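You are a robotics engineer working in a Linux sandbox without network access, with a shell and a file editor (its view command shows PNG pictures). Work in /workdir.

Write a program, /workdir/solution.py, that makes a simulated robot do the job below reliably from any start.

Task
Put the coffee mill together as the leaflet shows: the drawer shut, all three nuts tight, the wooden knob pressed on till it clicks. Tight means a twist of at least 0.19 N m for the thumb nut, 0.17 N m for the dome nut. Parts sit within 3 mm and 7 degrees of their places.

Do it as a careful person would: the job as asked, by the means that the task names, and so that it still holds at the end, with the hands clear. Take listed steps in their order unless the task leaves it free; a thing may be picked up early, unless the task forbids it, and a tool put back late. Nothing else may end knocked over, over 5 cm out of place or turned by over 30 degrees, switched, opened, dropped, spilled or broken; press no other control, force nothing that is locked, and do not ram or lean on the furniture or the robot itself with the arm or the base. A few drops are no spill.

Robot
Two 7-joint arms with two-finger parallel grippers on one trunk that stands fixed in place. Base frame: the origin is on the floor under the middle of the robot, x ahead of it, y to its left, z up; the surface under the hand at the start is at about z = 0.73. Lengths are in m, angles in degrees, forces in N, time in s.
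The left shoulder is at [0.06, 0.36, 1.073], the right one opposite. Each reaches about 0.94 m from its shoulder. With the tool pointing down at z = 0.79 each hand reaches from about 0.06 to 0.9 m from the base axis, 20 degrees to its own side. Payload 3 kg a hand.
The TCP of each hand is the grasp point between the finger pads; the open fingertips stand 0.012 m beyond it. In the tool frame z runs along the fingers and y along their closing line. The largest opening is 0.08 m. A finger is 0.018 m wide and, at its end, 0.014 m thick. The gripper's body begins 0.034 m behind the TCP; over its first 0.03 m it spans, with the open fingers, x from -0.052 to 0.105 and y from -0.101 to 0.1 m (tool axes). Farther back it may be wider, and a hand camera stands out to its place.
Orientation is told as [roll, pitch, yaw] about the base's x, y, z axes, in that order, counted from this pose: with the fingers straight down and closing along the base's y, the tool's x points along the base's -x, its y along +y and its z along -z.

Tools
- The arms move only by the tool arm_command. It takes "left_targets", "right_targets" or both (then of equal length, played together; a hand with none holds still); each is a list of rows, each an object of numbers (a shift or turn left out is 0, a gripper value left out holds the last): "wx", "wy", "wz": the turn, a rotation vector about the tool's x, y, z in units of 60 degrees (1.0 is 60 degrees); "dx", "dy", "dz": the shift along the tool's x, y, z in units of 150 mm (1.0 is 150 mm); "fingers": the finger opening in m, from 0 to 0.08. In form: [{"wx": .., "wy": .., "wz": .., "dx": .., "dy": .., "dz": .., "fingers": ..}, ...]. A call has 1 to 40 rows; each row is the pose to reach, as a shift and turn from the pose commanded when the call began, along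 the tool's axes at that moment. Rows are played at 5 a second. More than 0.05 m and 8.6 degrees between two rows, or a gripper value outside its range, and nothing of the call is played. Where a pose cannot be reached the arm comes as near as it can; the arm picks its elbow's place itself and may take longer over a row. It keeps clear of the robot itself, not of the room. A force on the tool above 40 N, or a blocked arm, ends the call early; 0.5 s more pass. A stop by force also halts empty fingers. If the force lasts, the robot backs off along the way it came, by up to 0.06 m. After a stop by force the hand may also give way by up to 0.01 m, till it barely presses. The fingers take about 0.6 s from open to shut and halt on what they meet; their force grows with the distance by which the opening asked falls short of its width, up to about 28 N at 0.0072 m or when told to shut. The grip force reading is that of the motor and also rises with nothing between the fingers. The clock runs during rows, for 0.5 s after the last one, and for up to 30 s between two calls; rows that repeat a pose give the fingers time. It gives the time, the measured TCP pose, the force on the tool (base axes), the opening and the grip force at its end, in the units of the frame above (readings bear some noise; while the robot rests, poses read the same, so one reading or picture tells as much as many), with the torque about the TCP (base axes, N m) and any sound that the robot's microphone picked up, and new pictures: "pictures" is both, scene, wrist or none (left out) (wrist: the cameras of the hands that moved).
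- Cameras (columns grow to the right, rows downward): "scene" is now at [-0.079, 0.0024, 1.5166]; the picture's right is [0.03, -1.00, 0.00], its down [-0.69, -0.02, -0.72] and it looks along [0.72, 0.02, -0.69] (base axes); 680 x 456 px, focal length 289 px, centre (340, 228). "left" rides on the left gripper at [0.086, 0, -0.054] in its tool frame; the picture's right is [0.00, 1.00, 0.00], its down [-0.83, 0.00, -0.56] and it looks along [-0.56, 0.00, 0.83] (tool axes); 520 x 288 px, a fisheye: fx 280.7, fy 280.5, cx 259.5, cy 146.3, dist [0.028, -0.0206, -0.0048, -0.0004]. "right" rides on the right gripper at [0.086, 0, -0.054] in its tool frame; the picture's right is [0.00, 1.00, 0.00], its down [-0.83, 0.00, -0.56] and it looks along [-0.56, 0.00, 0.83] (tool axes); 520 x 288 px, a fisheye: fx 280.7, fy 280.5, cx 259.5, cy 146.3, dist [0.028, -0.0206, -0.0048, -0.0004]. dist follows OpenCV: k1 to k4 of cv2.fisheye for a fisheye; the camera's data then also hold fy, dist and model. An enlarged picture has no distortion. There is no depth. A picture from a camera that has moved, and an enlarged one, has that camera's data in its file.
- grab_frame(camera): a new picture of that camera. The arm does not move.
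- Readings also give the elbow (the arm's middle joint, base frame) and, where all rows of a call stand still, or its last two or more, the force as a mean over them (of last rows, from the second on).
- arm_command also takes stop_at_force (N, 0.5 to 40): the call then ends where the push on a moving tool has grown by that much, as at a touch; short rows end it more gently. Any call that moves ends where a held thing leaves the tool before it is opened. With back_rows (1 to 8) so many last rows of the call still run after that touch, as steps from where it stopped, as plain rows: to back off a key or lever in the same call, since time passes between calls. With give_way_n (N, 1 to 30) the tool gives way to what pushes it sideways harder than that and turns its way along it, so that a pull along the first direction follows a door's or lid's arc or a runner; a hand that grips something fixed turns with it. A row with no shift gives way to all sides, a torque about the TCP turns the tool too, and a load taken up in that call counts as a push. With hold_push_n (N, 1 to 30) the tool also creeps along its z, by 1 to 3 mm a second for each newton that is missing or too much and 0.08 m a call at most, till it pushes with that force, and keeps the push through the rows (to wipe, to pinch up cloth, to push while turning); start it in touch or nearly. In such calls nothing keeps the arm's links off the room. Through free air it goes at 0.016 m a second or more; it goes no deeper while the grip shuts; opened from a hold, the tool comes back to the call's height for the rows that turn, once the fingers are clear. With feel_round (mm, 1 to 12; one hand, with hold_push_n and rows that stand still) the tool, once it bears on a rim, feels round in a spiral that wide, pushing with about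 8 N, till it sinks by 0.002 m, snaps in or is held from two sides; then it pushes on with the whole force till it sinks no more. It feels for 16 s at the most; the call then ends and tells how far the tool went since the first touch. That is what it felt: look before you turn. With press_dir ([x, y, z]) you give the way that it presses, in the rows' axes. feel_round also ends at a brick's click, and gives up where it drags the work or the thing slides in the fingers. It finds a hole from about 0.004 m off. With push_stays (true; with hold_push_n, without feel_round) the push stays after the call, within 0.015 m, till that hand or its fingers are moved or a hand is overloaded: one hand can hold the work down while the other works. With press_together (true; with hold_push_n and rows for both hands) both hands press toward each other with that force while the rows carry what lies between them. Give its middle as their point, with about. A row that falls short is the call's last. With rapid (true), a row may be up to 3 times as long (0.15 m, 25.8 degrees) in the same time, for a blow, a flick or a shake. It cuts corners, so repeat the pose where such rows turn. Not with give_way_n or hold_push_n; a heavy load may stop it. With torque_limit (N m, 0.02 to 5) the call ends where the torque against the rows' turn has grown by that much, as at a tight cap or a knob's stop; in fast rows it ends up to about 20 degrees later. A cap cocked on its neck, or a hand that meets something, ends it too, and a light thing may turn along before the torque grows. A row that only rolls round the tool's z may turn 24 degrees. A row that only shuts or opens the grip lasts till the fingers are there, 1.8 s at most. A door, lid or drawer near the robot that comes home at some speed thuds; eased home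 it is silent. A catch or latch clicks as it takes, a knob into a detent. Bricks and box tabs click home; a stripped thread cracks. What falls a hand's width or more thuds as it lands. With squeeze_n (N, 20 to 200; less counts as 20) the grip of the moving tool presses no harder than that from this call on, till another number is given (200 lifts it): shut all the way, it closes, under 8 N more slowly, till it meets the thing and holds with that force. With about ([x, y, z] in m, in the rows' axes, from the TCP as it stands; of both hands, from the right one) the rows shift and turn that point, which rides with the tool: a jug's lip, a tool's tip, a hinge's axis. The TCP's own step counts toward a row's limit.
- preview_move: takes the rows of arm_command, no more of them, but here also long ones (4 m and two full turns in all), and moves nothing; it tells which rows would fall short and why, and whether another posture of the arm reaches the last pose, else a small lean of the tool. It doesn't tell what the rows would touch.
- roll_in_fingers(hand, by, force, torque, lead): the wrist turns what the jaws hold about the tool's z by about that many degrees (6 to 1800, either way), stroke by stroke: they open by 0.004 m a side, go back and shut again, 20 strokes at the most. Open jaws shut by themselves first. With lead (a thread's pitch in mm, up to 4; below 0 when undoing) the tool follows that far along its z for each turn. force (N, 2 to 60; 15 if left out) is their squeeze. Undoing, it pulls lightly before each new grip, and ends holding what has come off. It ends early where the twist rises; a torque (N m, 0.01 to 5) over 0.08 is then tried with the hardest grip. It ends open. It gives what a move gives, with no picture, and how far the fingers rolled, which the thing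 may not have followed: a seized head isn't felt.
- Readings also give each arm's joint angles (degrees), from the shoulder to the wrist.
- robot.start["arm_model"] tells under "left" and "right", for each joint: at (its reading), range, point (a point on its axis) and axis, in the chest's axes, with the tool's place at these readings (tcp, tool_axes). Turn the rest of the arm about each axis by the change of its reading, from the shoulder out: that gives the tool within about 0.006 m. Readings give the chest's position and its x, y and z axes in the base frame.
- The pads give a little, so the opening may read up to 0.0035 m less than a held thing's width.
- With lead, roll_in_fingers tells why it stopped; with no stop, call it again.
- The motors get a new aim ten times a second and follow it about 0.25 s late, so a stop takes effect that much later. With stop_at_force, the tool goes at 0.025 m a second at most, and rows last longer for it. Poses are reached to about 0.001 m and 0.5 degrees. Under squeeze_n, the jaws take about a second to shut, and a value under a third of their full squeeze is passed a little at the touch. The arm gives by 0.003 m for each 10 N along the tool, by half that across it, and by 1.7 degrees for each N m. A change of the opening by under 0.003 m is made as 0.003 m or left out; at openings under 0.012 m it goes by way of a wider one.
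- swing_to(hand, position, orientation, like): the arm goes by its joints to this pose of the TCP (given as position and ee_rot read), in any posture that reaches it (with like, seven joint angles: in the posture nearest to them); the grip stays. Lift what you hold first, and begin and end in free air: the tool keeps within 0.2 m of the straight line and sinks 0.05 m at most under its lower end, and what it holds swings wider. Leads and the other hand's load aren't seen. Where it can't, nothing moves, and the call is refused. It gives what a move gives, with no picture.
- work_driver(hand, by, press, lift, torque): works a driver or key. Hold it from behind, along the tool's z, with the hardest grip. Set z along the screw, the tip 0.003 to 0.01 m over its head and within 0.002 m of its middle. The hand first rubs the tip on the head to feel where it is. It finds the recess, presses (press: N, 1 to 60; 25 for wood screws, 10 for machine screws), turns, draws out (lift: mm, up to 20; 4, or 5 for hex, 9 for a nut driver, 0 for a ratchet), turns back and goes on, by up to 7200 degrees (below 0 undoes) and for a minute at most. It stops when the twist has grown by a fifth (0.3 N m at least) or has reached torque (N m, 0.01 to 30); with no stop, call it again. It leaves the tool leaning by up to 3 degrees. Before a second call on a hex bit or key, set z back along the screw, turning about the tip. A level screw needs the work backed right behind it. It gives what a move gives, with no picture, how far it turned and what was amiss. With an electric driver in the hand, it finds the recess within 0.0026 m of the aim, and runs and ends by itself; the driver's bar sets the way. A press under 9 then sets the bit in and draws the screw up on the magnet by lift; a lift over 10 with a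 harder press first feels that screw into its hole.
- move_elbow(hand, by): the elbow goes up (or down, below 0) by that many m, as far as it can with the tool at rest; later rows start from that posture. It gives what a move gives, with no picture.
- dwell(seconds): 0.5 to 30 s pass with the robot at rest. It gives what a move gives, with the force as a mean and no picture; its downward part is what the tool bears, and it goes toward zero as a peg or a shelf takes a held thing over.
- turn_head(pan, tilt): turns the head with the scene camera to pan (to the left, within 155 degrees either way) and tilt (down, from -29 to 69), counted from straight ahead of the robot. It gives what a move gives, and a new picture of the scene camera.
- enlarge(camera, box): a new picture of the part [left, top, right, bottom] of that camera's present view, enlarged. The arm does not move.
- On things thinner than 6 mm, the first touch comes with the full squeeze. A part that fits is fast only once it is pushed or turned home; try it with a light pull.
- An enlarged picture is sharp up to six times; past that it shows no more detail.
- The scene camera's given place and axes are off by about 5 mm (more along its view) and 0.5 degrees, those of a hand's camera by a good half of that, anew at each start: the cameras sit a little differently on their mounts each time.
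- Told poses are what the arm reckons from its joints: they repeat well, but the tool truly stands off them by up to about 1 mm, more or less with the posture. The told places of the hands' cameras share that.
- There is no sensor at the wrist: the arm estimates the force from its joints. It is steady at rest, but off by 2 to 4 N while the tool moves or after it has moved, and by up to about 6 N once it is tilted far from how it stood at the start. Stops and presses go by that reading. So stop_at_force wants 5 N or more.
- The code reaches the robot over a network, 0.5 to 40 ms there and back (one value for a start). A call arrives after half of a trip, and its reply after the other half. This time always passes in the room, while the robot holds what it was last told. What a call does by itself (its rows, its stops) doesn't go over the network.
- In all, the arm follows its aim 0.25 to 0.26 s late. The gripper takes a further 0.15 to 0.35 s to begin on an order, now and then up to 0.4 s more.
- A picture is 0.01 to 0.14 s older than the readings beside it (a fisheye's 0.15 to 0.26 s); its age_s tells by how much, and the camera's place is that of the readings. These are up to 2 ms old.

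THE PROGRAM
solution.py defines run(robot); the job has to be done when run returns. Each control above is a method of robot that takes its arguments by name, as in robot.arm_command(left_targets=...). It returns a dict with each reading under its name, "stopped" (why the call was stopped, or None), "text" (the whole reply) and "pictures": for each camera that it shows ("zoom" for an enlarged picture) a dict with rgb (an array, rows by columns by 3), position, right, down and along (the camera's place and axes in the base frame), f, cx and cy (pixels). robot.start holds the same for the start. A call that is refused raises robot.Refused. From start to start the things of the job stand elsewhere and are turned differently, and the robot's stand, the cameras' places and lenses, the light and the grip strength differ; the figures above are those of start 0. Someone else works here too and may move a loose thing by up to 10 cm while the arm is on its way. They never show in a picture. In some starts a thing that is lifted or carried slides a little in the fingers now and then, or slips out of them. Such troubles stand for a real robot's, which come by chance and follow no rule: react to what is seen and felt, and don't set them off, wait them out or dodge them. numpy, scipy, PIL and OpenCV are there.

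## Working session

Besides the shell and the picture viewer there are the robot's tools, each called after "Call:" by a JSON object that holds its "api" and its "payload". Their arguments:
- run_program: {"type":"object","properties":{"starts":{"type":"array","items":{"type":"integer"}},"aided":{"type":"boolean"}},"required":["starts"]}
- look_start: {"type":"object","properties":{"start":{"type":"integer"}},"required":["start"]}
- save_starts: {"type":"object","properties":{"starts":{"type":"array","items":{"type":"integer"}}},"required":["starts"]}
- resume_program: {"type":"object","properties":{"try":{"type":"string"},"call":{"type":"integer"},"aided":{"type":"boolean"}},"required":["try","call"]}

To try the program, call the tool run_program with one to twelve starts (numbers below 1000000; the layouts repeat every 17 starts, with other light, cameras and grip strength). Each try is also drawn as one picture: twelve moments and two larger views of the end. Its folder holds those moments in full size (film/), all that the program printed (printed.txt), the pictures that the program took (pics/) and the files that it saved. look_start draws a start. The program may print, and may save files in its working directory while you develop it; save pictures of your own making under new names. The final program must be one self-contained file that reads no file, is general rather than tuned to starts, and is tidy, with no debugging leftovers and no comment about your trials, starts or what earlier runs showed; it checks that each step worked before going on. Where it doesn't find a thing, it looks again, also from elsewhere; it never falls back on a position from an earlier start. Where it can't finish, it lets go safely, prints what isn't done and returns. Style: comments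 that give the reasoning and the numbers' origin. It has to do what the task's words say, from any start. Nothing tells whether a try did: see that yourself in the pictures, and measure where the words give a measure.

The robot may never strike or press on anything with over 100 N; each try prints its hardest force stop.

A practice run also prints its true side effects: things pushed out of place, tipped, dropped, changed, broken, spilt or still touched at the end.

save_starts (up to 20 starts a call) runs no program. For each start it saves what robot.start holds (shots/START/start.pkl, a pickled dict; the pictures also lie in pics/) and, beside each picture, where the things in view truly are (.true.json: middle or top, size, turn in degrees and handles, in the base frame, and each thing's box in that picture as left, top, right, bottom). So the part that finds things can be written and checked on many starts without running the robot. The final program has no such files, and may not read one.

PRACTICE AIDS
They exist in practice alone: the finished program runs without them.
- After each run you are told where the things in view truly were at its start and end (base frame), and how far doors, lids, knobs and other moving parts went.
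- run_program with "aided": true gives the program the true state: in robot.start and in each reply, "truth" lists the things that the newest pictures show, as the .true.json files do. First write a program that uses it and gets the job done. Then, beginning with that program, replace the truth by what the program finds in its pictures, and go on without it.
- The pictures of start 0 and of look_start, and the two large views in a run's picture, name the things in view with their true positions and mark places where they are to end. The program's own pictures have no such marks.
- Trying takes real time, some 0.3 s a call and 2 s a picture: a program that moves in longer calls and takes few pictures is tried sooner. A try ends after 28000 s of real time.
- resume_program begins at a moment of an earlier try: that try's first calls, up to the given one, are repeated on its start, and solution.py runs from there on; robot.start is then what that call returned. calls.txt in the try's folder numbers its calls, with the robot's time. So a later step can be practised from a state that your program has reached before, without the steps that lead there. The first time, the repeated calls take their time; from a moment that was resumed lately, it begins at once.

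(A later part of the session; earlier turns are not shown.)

```bash
cd /workdir; cat src/80_steps.py
```

```text
# ----------------------------------------------------------- the leaflet's steps
# Heights are in mm over the case's foot, as measured on the parts and on the finished mill.

RING_SEAT, CONE_SEAT, HOPPER_SEAT, NUT_SEAT, STUD_TIP = 69, 63, 85, 90, 101
BUSH_SEAT, SETTING_SEAT, COLLAR_SEAT, CRANK_SEAT, DOME_SEAT = 127, 140, 148, 158.5, 166.5
SHOULDER, SQUARE_TOP, SPINDLE_TIP = 159, 166.3, 177  # of the spindle
DRAWER_SEAT = (-65, 0, 10)
NUT_OPENING = 31 * MM  # the nuts are 24 mm across
PITCH = 1 * MM
TIGHT = 0.23  # N m: a fifth more than the task asks, and well under the 0.35 that turns the mill on the table


class Job(Handler):
    def seat(self, x, y, z, yaw=0):
        return self.bench.case.pose @ upright(np.array([x, y, z]) * MM, yaw)

    def on_spindle(self, z):
        return self.bench.cone_burr.pose.at(UP * (z - CONE_SEAT) * MM)

    def inspect(self, hand, part, spread=(1, 1, 3, 0, 0, 0)):
        """Looks whether a part in the mill sits where it was put; if in doubt, from two more sides."""
        def seated(views):
            fit = fit_shape(views, part.shape, part.pose, spread, 2.5)
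            return fit.sure and np.linalg.norm(fit.pose.p - part.pose.p) < 2.5 * MM

        if not seated([self.sight(hand, part)]):
            stations = self.both_sides(hand, part.middle, part.top + 30 * MM, -30 * hand.outward)
            if not seated(self.sights(hand, part, stations)):
                raise Trouble(f"the {part.name} does not sit in its place")

    def put(self, hand, part, locate, seat, *entries):
        """Fetches a part and lowers it onto `seat()`, which rests on what `locate(hand)` measures.

        The mill is measured with the empty hand, which sees more of it, and again if the part catches.
        """
        self.use(hand)
        locate(hand)
        self.fetch(part, [hand])
        for _ in range(3):
            self.bench.travel(hand, hand.bearing(seat(), entries[0] + 17), rest=LOOK_REST)
            if not self.unmoved(hand, self.bench.case, 3):
                self.find_case(hand)
            elif self.slid(hand):  # one picture does not tell its new place finely enough
                break
            else:
                if self.lower(hand, seat(), *entries):
                    return seat()
                hand.go(rest=2, hold_push_n=6, feel_round=2)
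                hand.go(hand.aim.raised(seat().p[2] - hand.load.p[2] - 1 * MM), stride=3 * MM, stop_at_force=6)
                if hand.load.p[2] - seat().p[2] < SEATED:
                    return seat()
                hand.go(hand.aim.raised((entries[0] + 17) * MM + seat().p[2] - hand.load.p[2]), stride=5 * MM)
            locate(hand)
        raise Askew(hand)

    def install(self, hand, part, locate, seat, *entries):
        """Puts a part on and lets it go; if it is on already, only measures the mill anew."""
        if part.base:
            self.use(hand)
            locate(hand)
        else:
            place = self.put(hand, part, locate, seat, *entries)
            self.let_go(hand)
            part.rest_on(self.bench.case, place)

    def facing(self, hand, point, yaw):
        """The pose of the held round part at a point, with the hand at this yaw."""
        return upright(point, yaw + hand.held.yaw)

    def get_ready(self):
        """Finds the parts, and how the two cameras sit on the hands."""
        bench = self.bench
        plans = self.survey()
        for hand, part in (self.left, bench.drawer), (self.right, bench.ring_burr):
            if not part.pose:
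                raise Astray(part)
            if hand.eye is hand.told_eye:
                self.use(hand)
                mount = self.calibrate(hand, part)
                for plan in plans[hand]:
                    plan.remount(mount)
        bench.confirm(sum(plans.values(), []), 6)

    def place_case(self):
        bench, case = self.bench, self.bench.case
        for part in case, bench.drawer:
            if not part.pose:
                raise Astray(part)
        if not self.right.part:
            bench.choose_site(self.hands)
            for part in bench.standing(case, bench.drawer):
                if bench.in_the_way(part, bench.site, self.hands):
                    self.relay(part, self.hands)
            # There is seldom room to put the drawer aside, so the left hand keeps it meanwhile.
            self.fetch(bench.drawer, [self.left])
            grips = find_grips(self.right, case, case.pose, bench.things(case), fitting=False)
            if not grips:
                raise Trouble("the case is out of reach")
            self.take(case, grips[0])
        self.set_down(self.right, bench.site)

    def fit_drawer(self):
        """The drawer has 0.6 mm of play a side, so it goes in with its left corner first."""
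        bench, case, drawer = self.bench, self.bench.case, self.bench.drawer
        hand = self.left
        if not drawer.base:
            self.fetch(drawer, [hand])
            self.use(hand)

            def corner(x, y, yaw=0, z=12.5):  # the hand's pose that puts that corner here, 2.5 mm off the floor
                return hand.bearing(self.seat(x, y, z, yaw) @ Pose([-114.1 * MM, -54.35 * MM, 0]))

            self.measure(hand, case, [corner(54, 54, z=142), corner(4, 54, z=122)])
            bench.travel(hand, corner(-90, 52, -4), rest=LOOK_REST)
            self.slid(hand)
            hand.go(corner(-69, 52, -4), stride=8 * MM, rest=1)
            for way in (-60.8, 52, -4), (-60.3, 56.2, -4), (-58, 56, -0.5), (-46, 54.35):
                hand.go(corner(*way), stride=3 * MM, stop_at_force=8)
            # The case slides at 3 N, less than the arm can feel, so the camera tells whether it caught.
            hand.go(rest=LOOK_REST)
            fit = fit_shape([hand.look(self.seat(-65, 0, 50).p, 0.09)], CASE, case.pose, (4, 2, 0.5, 0, 0, 2), 4)
            if not fit.sure or flat(fit.pose.p - case.pose.p) > 5 * MM:
                hand.go(corner(-90, 54.35), stride=8 * MM)
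                raise Astray(case)
            hand.go(corner(4, 54.35), stride=5 * MM, stop_at_force=8)
            hand.go(corner(4, 54.35, z=10))
            drawer.rest_on(case, hand.unload().pose)
            hand.set_fingers(hand.grip.hold.opening, 4)
            hand.go(hand.aim @ Pose(0.04 * UP))

        def pusher(x):  # leaning fingertips on the drawer's knob, which stands 24.5 mm before its origin
            return self.seat(x, 0, 38) @ stance([0, 0, 0], 0, 25)

        hand.go(pusher(-160).raised(0.04), pusher(-160), fingers=0.0, rest=2)
        hand.go(pusher(-102), stride=5 * MM, stop_at_force=8)
        hand.go(pusher(-130), pusher(-130).raised(0.09), rest=LOOK_REST, fingers=WIDE)
        drawer.pose = self.seat(*DRAWER_SEAT)
        self.measure(hand, case, [hand.aim])
        self.inspect(hand, drawer, (3, 1, 1, 0, 0, 1))

    def sharpen_eyes(self):
        """The case is larger and plainer than the parts that the cameras were first set by."""
        for hand in self.hands:
            self.use(hand)
            self.calibrate(hand, self.bench.case)

    def find_case(self, hand):
        case = self.bench.case
        self.measure(hand, case, self.both_sides(hand, case.pose.p, TABLE + 0.15, -30 * hand.outward))

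    def fit_burr(self, part, z, *entries):
        hand = self.right
        self.install(hand, part, self.find_case, lambda: self.facing(hand, self.seat(0, 0, z).p, 30), *entries)
        self.inspect(hand, part)

    def fit_hopper(self):
        hand, hopper, case = self.left, self.bench.hopper, self.bench.case

        def locate(hand):
            over = self.seat(0, 0, HOPPER_SEAT + 160, 45) @ stance([0, 0, 0], 0, hopper.leans[0])
            self.measure(hand, case, [over @ Pose([0, aside, 0]) for aside in (0.09, -0.09, 0)])

        def seat():
            return min((self.seat(0, 0, HOPPER_SEAT, yaw) for yaw in (45, 225)), key=lambda pose: abs(wrap(hand.bearing(pose).yaw)))

        self.install(hand, hopper, locate, seat, SPINDLE_TIP - HOPPER_SEAT, STUD_TIP - HOPPER_SEAT)
        hand.go(hand.aim.raised(30 * MM), rest=LOOK_REST)
        self.inspect(hand, hopper, (2, 2, 2, 0, 0, 2))

    def strokes(self, hand, count):
        """Shuts, turns a quarter clockwise, opens and turns back, so many times: thrice as fast as the arm's own roll."""
        poses = [hand.aim @ upright([0, 0, 0], -angle) for angle in np.linspace(0, 90, 5)]
        rows = hand.rows(poses[:1], 0.0) + hand.rows(poses[1:]) + hand.rows(poses[-1:], NUT_OPENING) + hand.rows(poses[-2::-1])
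        if self.link.call("arm_command", **{hand.side + "_targets": rows * count})["stopped"]:
            hand.aim = hand.pose
            raise Trouble("the hand was stopped while it turned a nut")

    def screw_down(self, hand, nut, seat, yaw):
        """Runs a nut down to the point `seat` and tightens it, with strokes that begin at this yaw."""
        hold, height = nut.holds[0], nut.pose.p[2] - seat[2]
        self.bench.travel(hand, stance(seat + hold.point + (height + 20 * MM) * UP, yaw), fingers=NUT_OPENING)
        for _ in range(14):
            start = stance(seat + hold.point + height * UP, yaw)
            hand.go(start, stride=5 * MM, rest=LOOK_REST, fingers=NUT_OPENING)
            view, heights = self.sight(hand, nut), np.arange(-1, 10, 0.5)[:, None] * MM * UP
            guess = upright(seat + heights[view.match(nut.shape, upright(seat), heights, 0.4 * MM).argmax()])
            fit = fit_shape([view], nut.shape, guess, (0.2, 0.2, 2, 0, 0, 0), 1)
            if fit.sure:
                height = max(0, fit.pose.p[2] - seat[2])
                nut.pose = upright(seat + height * UP)
            # The camera tells the nut's height to 1 mm. Plain strokes on a seated nut would turn the whole mill.
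            count = min(4, int(4 * (height - 1.7 * MM) / PITCH))
            hand.set_fingers(0.0, 1)
            if abs(hand.gap - hold.width) > 4 * MM:
                nut.base = None
                raise Astray(nut)
            if count < 1:
                break
            hand.go(start.raised(-1 * MM))  # a push of 3 N makes the thread take
            self.strokes(hand, count)
            height -= count * PITCH / 4
        else:
            raise Trouble(f"the {nut.name} does not take its thread")
        for _ in range(18):
            # Only the arm's own roll feels the twist finely enough. Longer strokes would swing into the mill.
            reply = self.link.call("roll_in_fingers", hand=hand.side, by=80, force=15, torque=TIGHT)
            hand.aim = hand.pose
            if "torque asked for" in (reply["stopped"] or ""):
                nut.pose = upright(seat)
                hand.go(stance(start.p, hand.aim.yaw), fingers=NUT_OPENING, rest=2)
                hand.go(hand.aim.raised(30 * MM), stride=10 * MM, rest=LOOK_REST)
                return
            if not self.unmoved(hand, self.bench.case, 5):
                raise Astray(self.bench.case)
            height = max(0, height - PITCH * 80 / 360)
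            hand.go(stance(seat + hold.point + height * UP, hand.aim.yaw), fingers=NUT_OPENING, rest=1)
            hand.go(stance(hand.aim.p, yaw), rest=1)
        raise Trouble(f"the {nut.name} does not come tight")

    def fit_thumb_nut(self, nut, stud, turner):
        """The nuts stand on the left, so the left hand sets both on; only the right one can turn the far one."""
        bench, case = self.bench, self.bench.case
        # The strokes swing the hand 45 degrees either way from facing the spindle, clear of the hopper.
        yaw = case.pose.yaw + heading(-np.array(stud)) + 45

        def locate(hand):
            tip = self.seat(*stud, STUD_TIP).p
            self.measure(hand, case, self.both_sides(hand, tip, TABLE + 0.15, yaw), reach=3, focus=(tip, 0.04))

        def seat():  # it drops 5 mm over the stud, and the thread takes it the last 6
            return self.facing(self.left, self.seat(*stud, NUT_SEAT + 6).p, yaw)

        if not nut.base:
            self.install(self.left, nut, locate, seat, STUD_TIP - NUT_SEAT - 6)
        self.use(turner)
        locate(turner)
        self.screw_down(turner, nut, self.seat(*stud, NUT_SEAT).p, yaw)
        self.measure(turner, case, [turner.aim], reach=3)
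        self.inspect(turner, nut)

    def find_spindle(self, hand, yaw=30):
        tip = self.on_spindle(SPINDLE_TIP)
        return self.measure(hand, self.bench.cone_burr, self.both_sides(hand, tip, tip[2] + 0.03, yaw), reach=2,
                            focus=(tip - 15 * MM * UP, 25 * MM))

    def fit_on_spindle(self, part, z):
        hand = self.right
        self.install(hand, part, self.find_spindle, lambda: self.facing(hand, self.on_spindle(z), 30),
                     SPINDLE_TIP - z, SHOULDER - z)
        self.inspect(hand, part)

    def fit_crank(self):
        """The crank goes on whichever way the spindle's square happens to face, and is then turned to the right."""
        case, cone, crank, hand = self.bench.case, self.bench.cone_burr, self.bench.crank, self.right

        def locate(hand):
            views = self.find_spindle(hand, case.pose.yaw + 90)
            for yaws in range(0, 90, 10), None:
                starts = [upright(cone.pose.p, yaw) for yaw in yaws] if yaws else [cone.pose]
                fits = [fit_shape(views, SQUARE, start, (0.3, 0.3, 0.5, 0, 0, 20), 0.8) for start in starts]
                cone.pose = max(fits, key=lambda fit: sum(fit.support)).pose

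        def seat():
            return upright(self.on_spindle(CRANK_SEAT), case.pose.yaw + wrap(cone.pose.yaw - case.pose.yaw, 90))

        if not crank.base:
            place = self.put(hand, crank, locate, seat, SPINDLE_TIP - CRANK_SEAT, SQUARE_TOP - CRANK_SEAT)
            swing = wrap(case.pose.yaw - place.yaw)
            hand.go(*(hand.aim.swung(UP * angle, place.p) for angle in np.linspace(0, swing, 2 + int(abs(swing) / 3))))
            self.let_go(hand)
            crank.rest_on(case, crank.pose)
        self.find_crank(hand)
        if np.linalg.norm(crank.pose.p - self.seat(0, 0, CRANK_SEAT + 1).p) > 4 * MM:
            raise Trouble("the crank does not sit in its place")

    def find_crank(self, hand):
        """Till the dome nut is tight, the crank hangs over the collar's edge by some 11 degrees."""
        crank, hub = self.bench.crank, self.seat(0, 0, CRANK_SEAT).p
        stations = self.both_sides(hand, crank.middle, crank.top + 30 * MM, self.bench.case.pose.yaw + 90)
        views = self.sights(hand, crank, stations)
        guesses = [upright(hub, crank.pose.yaw + yaw) @ Pose().swung([droop, 0, 0], np.array([0, -9 * MM, 0]))
                   for yaw, droop in grid(np.arange(-20, 21, 2.5), np.arange(0, 14, 3))]
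        shifts = grid([-2, 0, 2], [-2, 0, 2], [0]) * MM
        guess = max(guesses, key=lambda pose: sum(view.match(CRANK, pose, shifts, 1.2 * MM) for view in views).max())
        fit = fit_shape(views, CRANK, guess, (2, 2, 2, 2, 2, 2), 3)
        if not fit.sure:
            raise Astray(crank)
        crank.pose = fit.pose

    def fit_dome_nut(self):
        """The spindle turns freely, so the right hand holds the crank, and level, while the left one turns the nut."""
        bench, nut, crank, left, right = self.bench, self.bench.dome_nut, self.bench.crank, self.left, self.right
        if not nut.base:
            self.install(right, nut, self.find_spindle, lambda: self.facing(right, self.on_spindle(DOME_SEAT + 5), 30),
                         SPINDLE_TIP - DOME_SEAT - 5)
        self.use(right)
        self.find_crank(right)
        # Leaning far out, the right hand leaves the left one room.
        grip = stance(np.array([0, -CRANK_THROW, 23]) * MM, 90, 60)
        bench.travel(right, crank.pose @ grip @ Pose(0.04 * UP), fingers=0.03)
        try:
            if right.go(crank.pose @ grip, stride=5 * MM, stop_at_force=10):
                right.set_fingers(0.0, 6)
            if abs(right.gap - 7 * MM) > 3 * MM:
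                raise Trouble("the right hand did not get hold of the crank's pin")
            crank.pose = self.seat(0, 0, CRANK_SEAT)
            right.go(crank.pose @ grip, stride=3 * MM)
            yaw = crank.pose.yaw - 45
            nut.pose = upright(self.seat(0, 0, 0).p + UP * (nut.pose.p[2] - bench.case.pose.p[2]))
            self.measure(left, nut, [stance(nut.pose.p + 0.05 * UP, yaw - back) for back in (90, 0)], WIDE, reach=2, rise=3)
            self.screw_down(left, nut, np.array([*nut.pose.p[:2], self.seat(0, 0, DOME_SEAT).p[2]]), yaw)
        finally:
            right.set_fingers(0.03, 3)
            right.go(right.aim @ Pose(0.05 * UP), stride=10 * MM)
        bench.travel(left, stance(nut.pose.p + [-0.03, 0.2, 0.09], -90))
        self.use(right)
        self.find_crank(right)
        if crank.pose.tilt > 4:
            raise Trouble("the dome nut does not hold the crank level")
        nut.pose = upright(crank.pose.at(8.3 * MM * UP))
        self.inspect(right, nut)

    def on_pin(self, z):
        """A point of the crank's pin, z mm over the crank's underside."""
        return self.bench.crank.pose.at(np.array([0, -CRANK_THROW, z]) * MM)

    def fit_knob(self):
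        bench, knob, left, right = self.bench, self.bench.knob, self.left, self.right
        yaw = bench.crank.pose.yaw + 90
        if not knob.base:  # it slides on freely till 1.3 mm short of the crank's arm
            self.put(right, knob, self.find_crank, lambda: self.facing(right, self.on_pin(8.3 + 4), yaw), 14)
            knob.rest_on(bench.case, right.load)
            self.link.sounds = ""
        if "snap" not in self.link.sounds:
            if not right.part:
                hold = knob.holds[0]
                self.take(knob, Grip(right, hold, stance(hold.point, yaw - knob.pose.yaw)), lift=0)
            self.press_knob()
        self.use(right)
        self.inspect(right, knob, (2, 2, 3, 0, 0, 0))

    def press_knob(self):
        left, right = self.left, self.right
        # The pin stands 19 mm out over the case's foot, so the left hand keeps the mill from tipping.
        rest = self.seat(0, 58, HOPPER_SEAT + 15) @ stance([0, 0, 0], -90, 35)
        home = right.bearing(upright(self.on_pin(8.3), right.load.yaw))
        try:
            self.bench.travel(left, rest.raised(15 * MM), fingers=0.0)
            left.go(rest.raised(-2 * MM), stride=3 * MM, stop_at_force=8)
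            for force in range(6, 31, 4):  # a push fit takes 5 to 25 N
                right.go(rest=8, hold_push_n=force)
                if "snap" in self.link.sounds:
                    break
            right.go(home, stride=2 * MM, rest=1)  # the crank has turned a little under the push
        finally:
            self.let_go(right)
            left.go(left.aim.raised(45 * MM), stride=10 * MM)
        if "snap" not in self.link.sounds:
            raise Trouble("the knob did not click")

    def steps(self):
        """(what it does, the part that it finishes, how)"""
        bench = self.bench
        return [("finding the parts", None, self.get_ready),
                ("setting up the case", bench.case, self.place_case),
                ("shutting the drawer in the case", bench.drawer, self.fit_drawer),
                ("checking the cameras", None, self.sharpen_eyes),
                ("fitting the ring burr", bench.ring_burr, lambda: self.fit_burr(bench.ring_burr, RING_SEAT, 17)),
                ("fitting the cone burr", bench.cone_burr, lambda: self.fit_burr(bench.cone_burr, CONE_SEAT, 31, 8)),
                ("fitting the hopper", bench.hopper, self.fit_hopper),
                ("tightening the near thumb nut", bench.thumb_nuts[0], lambda: self.fit_thumb_nut(bench.thumb_nuts[0], STUDS["near"], self.left)),
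                ("tightening the far thumb nut", bench.thumb_nuts[1], lambda: self.fit_thumb_nut(bench.thumb_nuts[1], STUDS["far"], self.right)),
                ("fitting the brass bush", bench.bush, lambda: self.fit_on_spindle(bench.bush, BUSH_SEAT)),
                ("fitting the setting ring", bench.setting_ring, lambda: self.fit_on_spindle(bench.setting_ring, SETTING_SEAT)),
                ("fitting the steel collar", bench.collar, lambda: self.fit_on_spindle(bench.collar, COLLAR_SEAT)),
                ("fitting the crank", bench.crank, self.fit_crank),
                ("tightening the dome nut", bench.dome_nut, self.fit_dome_nut),
                ("pressing the knob on", bench.knob, self.fit_knob)]

    def recover(self, trouble):
        """Lifts the hands clear; looks for a part that has gone astray, and sets one down that is badly held."""
        for hand in self.hands:
            if not hand.part:
                hand.set_fingers(max(hand.gap, NUT_OPENING), 3)
            hand.go(hand.aim.raised(30 * MM), stride=10 * MM)
        if isinstance(trouble, Askew):
            self.put_back(trouble.hand)
        if isinstance(trouble, Astray):
            if not trouble.part.base:
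                trouble.part.pose = None
            self.survey()

    def attempt(self, step):
        """Does a step, up to five times over."""
        trouble = None
        for _ in range(5):
            try:
                if trouble:
                    print(f"{trouble}; trying again")
                    self.recover(trouble)
                return step()
            except Trouble as error:
                trouble = error
        raise trouble
```

```bash
cd /workdir; cat dev/dbg.py dev/mk.sh dev/lg.sh dev/x15.py dev/x16.py dev/off.py; ls runs | tail -20
```

```text
# ---- development helpers (not part of the final program)
import pickle, os, time
SHAPES={'mill case':CASE,'mill drawer':DRAWER,'ring burr':RING_BURR,'cone burr':CONE_BURR,'copper hopper':HOPPER,'brass bush':BUSH,'setting ring':SETTING_RING,'steel collar':COLLAR,'crank':CRANK,'thumb nut':THUMB_NUT,'dome nut':DOME_NUT,'wooden knob':KNOB}
def true_pose(t):
    sh=SHAPES[t['name']]; P=upright([0,0,0],t['yaw']+90); m=P.at(sh.middle)
    return upright([t['centre'][0]-m[0],t['centre'][1]-m[1],t['foot_top_z'][0]],t['yaw']+90)
def truth(link,name,k=0):
    L=[t for t in link.readings.get('truth',[]) if t['name']==name]
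    return L[k] if len(L)>k else None
def tsay(link,*names):
    for t in link.readings.get('truth',[]):
        if t['name'] in names: print('   T',t['name'],t['centre'],'yaw',t['yaw']+90,'tilt',t['tilt'],t['foot_top_z'])
def ps(p): return f"({p.p[0]*1000:.2f},{p.p[1]*1000:.2f},{p.p[2]*1000:.2f} r{np.round(Rotation.from_matrix(p.R).as_euler('xyz',degrees=True),2).tolist()})"
def say(h,tag='',goal=None):
    r=h.link.readings
    e='' if goal is None else f" err {np.round((h.pose.p-goal.p)*1000,2).tolist()} {np.round(turn_vector(h.pose.R@goal.R.T),2).tolist()}"
    print(f"{tag} {h.side[0]} t{r['clock']:.0f} {ps(h.pose)}{e} F{h.read('contact_force')} T{h.read('ft_torque')} gap {h.gap} {h.read('grasp_force')}", (r['stopped'] or '')[:130])
def extra(h):
    t=h.link.readings['text'].split('\n')
    print('   |',' | '.join(x for x in t if not x.startswith(('left','right','chest','head','clock','truth')))[:600])
_n=[0]
def draw(v,items,tag=''):
    im=(255*(v.rgb/255.)**0.7).astype(np.uint8).copy()
    for sh,po in items:
        _,px,n=v.outline(sh,po)
        for p in px: cv2.circle(im,tuple(np.round(p*16).astype(int)),14,(0,255,255),-1,cv2.LINE_AA,4)
    _n[0]+=1
    cv2.imwrite(f'v{_n[0]:03d}_{tag}.jpg',im[::-1,::-1,::-1])
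def shot(link,cam,box=None,tag=''):
    r=link.call('enlarge',camera=cam,box=box)['pictures']['zoom'] if box else link.robot.grab_frame(camera=cam)['pictures'][cam]
    _n[0]+=1; im=(255*(r['rgb']/255.)**0.7).astype(np.uint8)
    cv2.imwrite(f'v{_n[0]:03d}_{tag}.jpg',im[:,:,::-1] if cam=='scene' else im[::-1,::-1,::-1])
NAMES={id(v):k.split()[-1] if k.split()[-1] not in('burr','nut') else k.split()[0] for k,v in SHAPES.items()}
TRUE={'case':'mill case','drawer':'mill drawer','hopper':'copper hopper'}
_fit=fit_shape; VERB=[1]; KEEP=[1]; LAST=[]
def fit_shape(views,shape,pose,spread,reach,mount_spread=(0,)*6):
    f=_fit(views,shape,pose,spread,reach,mount_spread); LAST.append((f,views[-1],shape)); del LAST[:-5]
    if VERB[0] and not isinstance(views[0],Plan) and not (shape is SQUARE and abs(wrap(pose.yaw,10))<1e-6):
        nm=NAMES.get(id(shape),'?')
        d=(f.pose.p-pose.p)*1000
        print(f"  fit[{_n[0]+1}] {nm} {ps(f.pose)} d{np.round(d,2).tolist()} sup{np.round(f.support,2).tolist()}"+(f" mount {ps(f.mount)}" if any(mount_spread) else ''))
        if KEEP[0]: pickle.dump((nm,pk(f.pose),pk(f.mount),[(v.rgb,pk(v.camera),v.f,v.centre,[(NAMES.get(id(a)),pk(b)) for a,b in v.screens]) for v in views]),open(f'f{_n[0]+1:03d}_{nm}.pkl','wb'))
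        v=views[-1]; c=v.camera; v.camera=c@f.mount; draw(v,[(shape,f.pose)],nm); v.camera=c
    return f
_go=Hand.go
def go(self,*a,**k):
    r=_go(self,*a,**k)
    if not r or 'hold_push_n' in k: say(self,'  STOP')
    return r
Hand.go=go
def from_truth(job):
    seen={}
    for p in job.bench.parts:
        nm=TRUE.get(p.name,p.name); k=seen.get(nm,0); seen[nm]=k+1
        t=truth(job.link,nm,k)
        if t: p.pose=true_pose(t)
def pk(p): return None if p is None else (p.p,p.R)
def upk(t): return None if t is None else Pose(*t)
def save_state(job,tag):
    P=job.bench.parts
    st=dict(parts=[(pk(p.place),p.held,p.base is not None,p.done) for p in P],hands=[(pk(h.eye),pk(h.aim),P.index(h.part) if h.part else None,pk(h.held),h.lens,pk(h.told_eye),h.grip and (P.index(h.part) if h.part else None,pk(h.grip.pose))) for h in job.hands],calls=CALLS[0],site=pk(job.bench.site))
    pickle.dump(st,open(f'state_{tag}.pkl','wb')); print('== state',tag,'call',CALLS[0],'t',job.link.readings['clock'],f'cpu {time.process_time():.0f}')
CALLS=[0]; _call=Link.call
def call(self,name,**k):
    CALLS[0]+=1; return _call(self,name,**k)
Link.call=call
def load_state(robot,cls,path):
    st=pickle.load(open(path,'rb')); CALLS[0]=st['calls']
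    robot.start=dict(robot.start); pics={}
    for s,h in zip(('left','right'),st['hands']): pics[s]=h[4]
    robot.start['pictures']=pics
    job=cls(robot)
    for p,(a,b,c,d) in zip(job.bench.parts,st['parts']): p.place,p.held,p.base,p.done=upk(a),b,job.bench.case if c else None,d
    job.bench.site=upk(st['site'])
    for h,(e,a,l,s,_,te,g) in zip(job.hands,st['hands']):
        h.told_eye,h.eye,h.aim,h.held=upk(te),upk(e),upk(a),upk(s); h.part=None if l is None else job.bench.parts[l]
        if h.part: h.grip=Grip(h,h.part.holds[0],upk(g[1]) if isinstance(g,tuple) else h.held.inverse())
    return job

_inh=Handler.slid
def check_load(self,h):
    was=h.held; VERB[0]=0; LAST.clear()
    try: return _inh(self,h)
    finally:
        VERB[0]=1; f,v,sh=max(LAST,key=lambda r:r[0].support[0]+0.05*(r is LAST[0]))
        print(f'  load[{_n[0]+1}]',h.part.name,ps(was),'seen d',np.round((f.pose.p-was.p)*1000,2).tolist(),np.round(turn_vector(f.pose.R@was.R.T),2).tolist(),np.round([r[0].support[0] for r in LAST],2).tolist(),f'across {v.across(sh,f.pose,was)*1000:.2f}','SLID' if h.held is not was else '','gap',h.gap)
        draw(v,[(sh,f.pose)],'held')
Handler.slid=check_load
def attempt(f):
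    import traceback
    try: f()
    except Exception: print(traceback.format_exc()[-700:])
_re=Hand.raise_elbow
def raise_elbow(self):
    e=self.read('elbow'); t=self.link.readings['clock']; _re(self)
    if self.link.readings['clock']!=t: print('  elbow',self.side,np.round(e,2).tolist(),'->',np.round(self.read('elbow'),2).tolist(),f"{self.link.readings['clock']-t:.1f}s")
Hand.raise_elbow=raise_elbow

TRUTH={}
def call(self,name,**k):
    CALLS[0]+=1; r=_call(self,name,**k)
    if name=='roll_in_fingers': print('  roll',r.get('fingers rolled'),r['stopped'])
    for nm in {t['name'] for t in r.get('truth',[])}: TRUTH[nm]=[t for t in r['truth'] if t['name']==nm]
    for key in r:
        if not key.startswith(('left','right','chest','head','clock','truth','text','pictures','stopped','fingers rolled','strokes','arm_model','stops so far')) and r[key]: print(f"  KEY t{r.get('clock')} call {CALLS[0]}",key,str(r[key])[:200])
    return r
Link.call=call
def tshort(*names):
    for n in names or TRUTH:
        for t in TRUTH.get(n,[]):
            if n in SHAPES: print('   T',n,t['centre'],'yaw',t['yaw']+90,'tilt',t['tilt'],t['foot_top_z'])
_lower=Handler.lower
def lower(self,hand,seat,*a,**k):
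    r=_lower(self,hand,seat,*a,**k); print(f'  lowered {hand.part.name}: {(hand.load.p[2]-seat.p[2])*1000:.2f} above, F',hand.read('contact_force')); return r
Handler.lower=lower
_take=Handler.take
def take(self,part,grip,**k):
    print(f"  take {part.name} {grip.hand.side} t{self.link.readings['clock']:.0f}",ps(part.pose@grip.pose)); _take(self,part,grip,**k); print('  taken gap',grip.hand.gap,grip.hand.read('grasp_force'))
Handler.take=take
_survey=Handler.survey
def survey(self):
    r=_survey(self); row=[]
    for p in self.bench.parts:
        T=TRUTH.get(TRUE.get(p.name,p.name))
        if not p.place: row.append(p.name+' MISSING')
        elif T and not p.base and not p.held:
            e=min(flat(true_pose(t).p-p.pose.p) for t in T)*1000
            if e>4: row.append(f'{p.name} {e:.0f}')
    print(f"  survey t{self.link.readings['clock']:.0f}",row)
    for h in r:
        for pl in r[h]: _n[0]+=1; cv2.imwrite(f'v{_n[0]:03d}_plan.jpg',pl.rgb[...,::-1])
    return r
Handler.survey=survey
_travel=Bench.travel
def travel(self,hand,goal,*a,**k):
    try: _travel(self,hand,goal,*a,**k)
    except Astray: say(hand,'  LOST'); raise
    except Trouble: say(hand,'  MISS',goal); print('   joints',hand.read('joint angles'),hand.link.readings['text'][:200].replace('\n',' ')); raise
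Bench.travel=travel
_recover=Job.recover
def recover(self,trouble):
    print(f"  RECOVER t{self.link.readings['clock']:.0f} call {CALLS[0]}"); shot(self.link,'scene',[200,130,500,330],'recover')
    SUM.append(f'[{trouble}]')
    if isinstance(trouble,Astray): tshort(TRUE.get(trouble.part.name,trouble.part.name))
    _recover(self,trouble)
Job.recover=recover
SUM=[]
def play(J,first=0,last=99):
    r=_play(J,first,last)
    if r: J.bench.park(J.left); J.bench.park(J.right)
    shot(J.link,'scene',[250,150,430,300],'end'); tshort()
    print(' '*3000); print('SUMMARY',r,' '.join(SUM))
def _play(J,first=0,last=99):
    import traceback
    for k,(name,part,step) in enumerate(J.steps()):
        if first<=k<=last:
            print(f'#{k} {name}'); SUM.append(f"#{k}:{J.link.readings['clock']:.0f}")
            try: J.attempt(step)
            except Exception as e: print(traceback.format_exc()[-900:]); SUM.append(repr(e)); shot(J.link,'scene',[200,130,500,330],'fail'); return False
            if part: part.done=True; tshort(TRUE.get(part.name,part.name),*(['mill case'] if part.base else []))
            save_state(J,str(k))
    return True
#!/bin/bash
# mk.sh EXPERIMENT : builds solution.py from the modules, the helpers and an experiment
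cd /workdir; cat src/[0-9]*.py dev/dbg.py "$@" > solution.py; python3 -m py_compile solution.py
#!/bin/bash
# lg.sh RUN_START FROM_STEP FIRST LAST [WIDTH]: a compact piece of a log
sed -n "/^#$2 /,\$p" /workdir/runs/$1/printed.txt | grep -v '^ *$' | grep -v elbow | sed -e 's/ r\[-\?0.0, -\?0.0, / y/; s/ d\[[^]]*\]//; s/ stopped in row/ row/; s/(\(left\|right\) hand)//' | awk '{k=$2 substr($3,1,5)} $1 ~ /^fit/ && k==p {next} {p=k; print}' | sed -n "$3,$4p" | cut -c1-${5:-190}
def run(robot):
    KEEP[0]=0; play(Job(robot))
def run(robot):
    KEEP[0]=0; play(load_state(robot,Job,'/workdir/runs/030_start15/state_10.pkl'),11)
# offline: the modules and helpers with a fake robot
import sys,glob,pickle,types
exec(''.join(open(f).read() for f in sorted(glob.glob('/workdir/src/[0-9]*.py')))+open('/workdir/dev/dbg.py').read())
import json
def fake(start):
    r=types.SimpleNamespace(); r.start=pickle.load(open(f'/workdir/shots/{start}/start.pkl','rb'))
    T={}
    for f in glob.glob(f'/workdir/shots/{start}/pics/*.true.json')+glob.glob(f'/workdir/shots/{start}/*.true.json'):
        d=json.load(open(f)); d=d if isinstance(d,list) else d.get('things',d)
        for t in d: T[(t['name'],tuple(t['centre']))]=t
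    r.start['truth']=list(T.values()); return r
026_start16
026_start9
027_start0
027_start1
027_start12
027_start15
028_start0
029_start0
030_start0
030_start1
030_start12
030_start15
031_start15
032_start15
033_start0
033_start1
033_start12
033_start2
033_start3
033_start4
```

```bash
cd /workdir; dev/lg.sh 033_start12 7 1 200 200
```

```text
#7 tightening the near thumb nut
  fit[47] case (651.29,49.03,729.68 y0.22]) sup[0.89, 0.58]
  take thumb nut left t423 (693.87,279.56,753.00 y-22.23])
  fit[49] thumb (694.09,279.65,729.82 y0.0]) sup[0.94, 0.9]
  fit[51] thumb (693.47,279.76,730.58 y0.0]) sup[0.94]
  taken gap 0.0236 44.9
  fit[52] case (651.31,49.22,729.80 y-0.06]) sup[0.79]
  load[53] thumb nut (0.26,0.00,-22.78 r[-0.11, -0.28, 22.4]) seen d [0.09, -0.22, 0.49] [-0.8, -0.24, 0.0] [0.92, 0.9, 0.93] across 0.62  gap 0.0236
  STOP l t454 (601.40,99.40,852.20 r[0.0, 0.3, -0.3]) F[1.5, 0.1, -1.4] T[-0.08, 0.02, 0.05] gap 0.0236 45.3 row 3 : the force on the tool changed by as much as was asked; the commanded pose now lies 
  lowered thumb nut: 0.14 above, F [1.2, 0.3, 1.9]
  fit[54] case (651.63,48.74,729.39 y-0.04]) sup[0.97, 0.78]
  fit[55] case (652.01,48.75,729.92 y-0.18]) sup[0.97, 0.68]
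  fit[56] thumb (601.36,99.03,826.18 y0.0]) sup[0.84]
  roll 80.0 None
  fit[62] case (650.96,47.93,729.83 y0.01]) sup[0.91]
  roll 80.0 None
  fit[63] case (651.12,47.96,729.83 y0.01]) sup[0.91]
  roll 80.0 None
  fit[64] case (650.98,47.91,729.92 y-0.01]) sup[0.92]
  roll 80.0 None
  fit[65] case (651.06,48.01,729.80 y-0.0]) sup[0.91]
  roll 80.0 None
  fit[66] case (651.04,48.25,729.92 y-0.1]) sup[0.91]
  roll 80.0 None
  fit[67] case (650.89,48.01,729.86 y-0.03]) sup[0.92]
  roll 80.0 None
  fit[68] case (651.03,48.13,729.89 y-0.16]) sup[0.9]
  roll 80.0 None
  fit[69] case (650.78,48.05,729.88 y-0.18]) sup[0.91]
  roll 80.0 None
  fit[70] case (650.77,48.35,729.83 y-0.29]) sup[0.92]
  roll 80.0 None
  fit[71] case (650.99,48.02,729.88 y-0.22]) sup[0.91]
  roll 80.0 None
  fit[72] case (651.04,47.88,729.78 y-0.22]) sup[0.9]
  roll 80.0 None
  fit[73] case (651.11,48.15,729.96 y-0.23]) sup[0.92]
  roll 80.0 None
  fit[74] case (651.04,47.99,730.05 y-0.26]) sup[0.91]
  roll 80.0 None
  fit[75] case (651.18,47.99,729.61 y-0.51]) sup[0.77]
  roll 80.0 None
  fit[76] case (650.84,47.81,730.09 y-0.31]) sup[0.92]
  roll 80.0 None
  fit[77] case (650.65,48.10,729.90 y-0.42]) sup[0.91]
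  roll 80.0 None
  fit[78] case (650.87,47.90,730.02 y-0.37]) sup[0.91]
  roll 80.0 None
  fit[79] case (650.81,48.00,729.90 y-0.48]) sup[0.9]
the thumb nut does not come tight; trying again
  RECOVER t775 call 379
  fit[81] case (650.74,48.20,729.61 y-0.88]) sup[0.98, 0.94]
  fit[82] case (651.26,48.19,730.08 y-1.03]) sup[0.91, 0.66]
  fit[83] thumb (601.28,99.11,819.95 y0.0]) sup[0.84]
  roll 80.0 None
  fit[84] case (650.66,48.00,730.01 y-0.59]) sup[0.93]
  roll 80.0 None
  fit[85] case (650.74,47.64,730.18 y-0.52]) sup[0.91]
  roll 80.0 None
  fit[86] case (650.64,47.80,729.93 y-0.65]) sup[0.91]
  roll 80.0 None
  fit[87] case (650.90,47.95,729.92 y-0.98]) sup[0.78]
  roll 80.0 None
  fit[88] case (650.67,47.65,729.91 y-0.65]) sup[0.91]
  roll 80.0 None
  fit[89] case (650.53,47.65,729.96 y-0.68]) sup[0.91]
  roll 80.0 None
  fit[90] case (650.56,47.66,729.96 y-0.71]) sup[0.91]
  roll 80.0 None
  fit[91] case (650.41,47.84,729.97 y-0.8]) sup[0.91]
  roll 80.0 None
  fit[92] case (650.41,47.93,729.90 y-0.94]) sup[0.91]
  roll 80.0 None
  fit[93] case (650.70,47.41,730.22 y-0.79]) sup[0.91]
  roll 80.0 None
  fit[94] case (650.53,47.66,729.97 y-0.96]) sup[0.92]
  roll 80.0 None
  fit[95] case (650.32,47.57,729.98 y-0.94]) sup[0.91]
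  roll 80.0 None
  fit[96] case (650.64,47.30,730.04 y-0.88]) sup[0.94]
  roll 16.0 the twist at the wrist rose to the torque asked for
  fit[97] case (650.58,48.52,729.75 y-1.39]) sup[0.78]
  fit[99] thumb (601.10,99.60,820.39 y-0.51]) sup[0.87]
   T thumb nut [0.703, 0.359, 0.741] yaw -39.0 tilt 0 [0.73, 0.752]
   T thumb nut [0.602, 0.099, 0.831] yaw 5.0 tilt 0 [0.82, 0.842]
   T mill case [0.65, 0.048, 0.78] yaw -1.0 tilt 0 [0.73, 0.831]
== state 7 call 453 t 996.5 cpu 62
#8 tightening the far thumb nut
  fit[100] case (650.43,48.41,729.38 y-1.44]) sup[0.87, 0.89]
  take thumb nut left t1004 (702.47,358.85,753.00 y-30.1])
  fit[102] thumb (702.75,359.49,730.08 y0.0]) sup[0.9, 0.94]
  taken gap 0.0236 45.0
  fit[105] case (650.20,48.37,729.39 y-1.52]) sup[0.93]
  load[106] thumb nut (-0.02,0.00,-22.52 r[-0.15, -0.26, 30.1]) seen d [-0.87, -0.35, 0.43] [-1.06, 1.15, -0.01] [0.88, 0.86, 0.87] across 0.50  gap 0.0236
  STOP l t1038 (699.10,-2.60,848.70 r[0.1, 0.1, 178.9]) F[1.7, -1.5, 0.7] T[0.18, 0.14, 0.01] gap 0.0236 44.5 row 3 : the force on the tool changed by as much as was asked; the commanded pose now lies
  lowered thumb nut: 0.80 above, F [1.7, -1.5, 0.7]
  fit[107] case (650.43,48.68,729.26 y-1.71]) sup[0.88, 0.93]
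  fit[109] thumb (698.97,-2.88,826.02 y0.0]) sup[0.77]
  roll 80.0 None
  fit[116] case (649.42,49.37,729.80 y-1.93]) sup[0.8]
  roll 80.0 None
  fit[117] case (649.34,49.41,729.63 y-2.1]) sup[0.84]
  roll 37.0 the twist at the wrist rose to the torque asked for
  fit[118] case (649.10,49.13,729.30 y-2.16]) sup[0.78]
  fit[120] thumb (698.04,-3.01,820.41 y-0.46]) sup[0.95]
   T thumb nut [0.698, -0.003, 0.831] yaw 166.0 tilt 0 [0.82, 0.842]
   T thumb nut [0.601, 0.1, 0.831] yaw 5.0 tilt 0 [0.82, 0.842]
   T mill case [0.649, 0.049, 0.78] yaw -2.0 tilt 0 [0.73, 0.831]
== state 8 call 534 t 1195.2 cpu 67
#9 fitting the brass bush
  fit[121] cone (649.09,47.90,792.89 y2.76]) sup[0.87, 0.84]
  take brass bush right t1206 (822.53,-135.26,749.00 r[0.0, -15.0, 31.42])
  fit[123] bush (821.21,-133.46,729.30 y0.0]) sup[0.98]
  taken gap 0.0209 44.8
  load[126] brass bush (-5.57,0.06,-18.18 r[-7.71, 12.67, -32.43]) seen d [-0.09, -0.31, 0.63] [-0.05, 0.68, 0.0] [0.94, 0.92, 0.92] across 0.70  gap 0.0209
  lowered brass bush: -0.70 above, F [-1.2, -0.7, 4.0]
  take brass bush right t1227 (770.83,-139.70,749.00 y77.22])
  fit[127] bush (770.02,-139.88,729.95 y-39.8]) sup[0.89, 1.0]
  taken gap 0.0201 45.0
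  fit[130] case (649.16,48.74,729.27 y-2.26]) sup[0.94]
  load[131] brass bush (-0.27,0.07,-19.05 r[-0.09, 0.18, -117.1]) seen d [0.9, -0.38, -0.58] [-0.61, 0.41, 0.01] [0.94, 0.91, 0.87] across 0.50  gap 0.0201
  lowered brass bush: 0.25 above, F [-1.9, -0.6, 5.4]
  fit[132] bush (650.15,48.50,855.96 y-87.1]) sup[0.97]
   T brass bush [0.65, 0.048, 0.863] yaw 267.0 tilt 0 [0.857, 0.87]
   T mill case [0.649, 0.049, 0.78] yaw -2.0 tilt 0 [0.73, 0.831]
== state 9 call 579 t 1262.7 cpu 69
#10 fitting the setting ring
  fit[133] cone (649.13,47.99,793.12 y2.76]) sup[0.95, 0.86]
  take setting ring right t1270 (635.99,-182.38,743.50 y32.14])
  fit[135] ring (634.37,-183.35,730.03 y0.0]) sup[0.76, 0.67]
  taken gap 0.0331 44.6
  LOST r t1294 (640.60,-86.80,823.60 r[0.0, -0.1, 31.6]) F[-0.6, -0.2, -1.0] T[0.23, -0.02, 0.32] gap 0.0 30.6 row 9 : the held thing left the tool; the commanded pose is now the measured one
the setting ring was not where it should be; trying again
  RECOVER t1294 call 600
   T setting ring [0.64, -0.094, 0.734] yaw -29.0 tilt 0 [0.73, 0.738]
  survey t1319 ['crank 5']
  fit[143] cone (649.03,48.15,793.08 y2.92]) sup[0.96, 0.88]
  take setting ring right t1332 (641.19,-94.98,743.50 y69.51])
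  fit[145] ring (640.02,-94.19,730.47 y0.0]) sup[0.74, 0.78]
  taken gap 0.0327 44.8
  fit[148] case (649.21,48.51,729.53 y-2.17]) sup[0.9]
  load[149] setting ring (0.06,0.00,-12.93 r[-0.09, 0.03, -69.6]) seen d [0.6, -0.31, -0.59] [-0.09, 0.02, 0.0] [0.74, 0.76, 0.74] across 0.50  gap 0.0327
  lowered setting ring: 0.39 above, F [-2.2, -1.9, 4.7]
  fit[150] ring (649.92,48.29,870.10 y-39.6]) sup[0.73]
   T setting ring [0.65, 0.048, 0.874] yaw -69.0 tilt 0 [0.87, 0.878]
   T mill case [0.649, 0.049, 0.78] yaw -2.0 tilt 0 [0.73, 0.831]
== state 10 call 655 t 1364.6 cpu 76
#11 fitting the steel collar
  fit[151] cone (649.01,48.13,792.91 y2.92]) sup[0.94, 0.81]
  take steel collar right t1372 (699.90,-310.16,743.50 y19.45])
  fit[153] collar (699.92,-310.28,729.98 y0.0]) sup[0.99, 0.73]
  fit[155] collar (701.08,-310.07,728.89 y0.0]) sup[0.96]
  taken gap 0.0167 45.5
  fit[156] case (649.23,48.45,729.55 y-2.16]) sup[0.9]
  load[157] steel collar (0.39,-0.02,-13.42 r[-0.16, 0.15, -19.6]) seen d [1.18, -0.29, -0.99] [-0.31, -0.49, 0.0] [0.99, 0.99, 0.99] across 0.48  gap 0.0167
  STOP r t1416 (649.10,47.80,891.40 r[0.1, 0.0, 29.9]) F[-2.0, -0.5, 3.4] T[0.01, -0.3, 0.26] gap 0.0167 45.1 row 5 : the force on the tool changed by as much as was asked; the commanded pose now lies
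  lowered steel collar: 0.07 above, F [-2.0, -0.5, 3.4]
  fit[158] collar (648.84,47.64,878.29 y10.4]) sup[0.87]
   T steel collar [0.649, 0.048, 0.883] yaw 28.0 tilt 0 [0.878, 0.888]
   T mill case [0.649, 0.049, 0.78] yaw -2.0 tilt 0 [0.73, 0.831]
== state 11 call 695 t 1419.7 cpu 78
#12 fitting the crank
  fit[159] cone (649.34,48.38,793.05 y2.92]) sup[0.83, 0.67]
  fit[161] ? (649.37,48.03,793.15 y-5.64]) sup[0.65, 0.74]
  take crank right t1427 (880.56,-169.00,755.00 r[0.0, 46.0, 154.06])
  fit[162] crank (879.67,-70.84,729.89 y0.05]) sup[0.85]
  fit[163] crank (880.62,-75.42,729.97 y-0.6]) sup[0.49]
  fit[164] crank (879.86,-71.03,729.62 y-0.04]) sup[0.75]
  taken gap 0.0068 45.4
  load[165] crank (45.91,-83.24,11.31 r[24.26, 40.61, -145.2]) seen d [0.06, -0.01, 0.13] [-0.31, 0.25, 0.04] [0.85, 0.82, 0.88] across 0.34  gap 0.0068
  STOP r t1451 (770.20,-133.50,769.20 r[-2.5, 44.6, 152.5]) F[-0.2, -2.0, -0.4] T[0.38, -0.14, 0.17] gap 0.0068 44.9 row 6 : the force on the tool changed by as much as was asked; the commanded pose n
  STOP r t1452 (770.70,-132.70,759.30 r[-1.3, 45.4, 153.4]) F[-0.6, -5.0, 1.9] T[0.58, 0.15, 0.6] gap 0.0068 45.8 row 6 : the force on the tool changed by as much as was asked; the commanded pose now 
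  lowered crank: 5.88 above, F [-0.6, -5.0, 1.9]
  take crank right t1456 (770.63,-61.88,743.50 y90.01])
  fit[166] crank (770.36,-40.49,729.86 y0.19]) sup[0.96]
  taken gap 0.0182 44.9
  fit[169] case (647.67,50.84,729.36 y-1.83]) sup[0.83]
  fit[172] cone (645.20,43.96,793.05 y-5.46]) sup[0.93, 0.0]
  fit[173] cone (647.39,50.25,792.89 y-5.46]) sup[0.0, 0.0]
the cone burr was not where it should be; trying again
  RECOVER t1494 call 744
   T cone burr [0.647, 0.051, 0.85] yaw -9.0 tilt 0 [0.793, 0.907]
  survey t1512 []
  fit[177] cone (645.27,43.94,793.32 y-5.36]) sup[0.93, 0.0]
  fit[178] cone (647.52,50.38,793.15 y-5.36]) sup[0.0, 0.0]
the cone burr was not where it should be; trying again
  RECOVER t1526 call 766
   T cone burr [0.647, 0.051, 0.85] yaw -9.0 tilt 0 [0.793, 0.907]
  survey t1544 []
  fit[182] cone (645.50,44.26,793.31 y-5.35]) sup[0.86, 0.0]
  fit[183] cone (647.27,50.21,793.15 y-5.35]) sup[0.0, 0.0]
the cone burr was not where it should be; trying again
  RECOVER t1558 call 788
   T cone burr [0.647, 0.051, 0.85] yaw -9.0 tilt 0 [0.793, 0.907]
  survey t1576 []
  fit[187] cone (645.15,44.45,793.29 y-5.35]) sup[1.0, 0.0]
  fit[188] cone (647.25,50.12,793.15 y-5.35]) sup[0.0, 0.0]
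the cone burr was not where it should be; trying again
  RECOVER t1590 call 811
   T cone burr [0.647, 0.051, 0.85] yaw -9.0 tilt 0 [0.793, 0.907]
```

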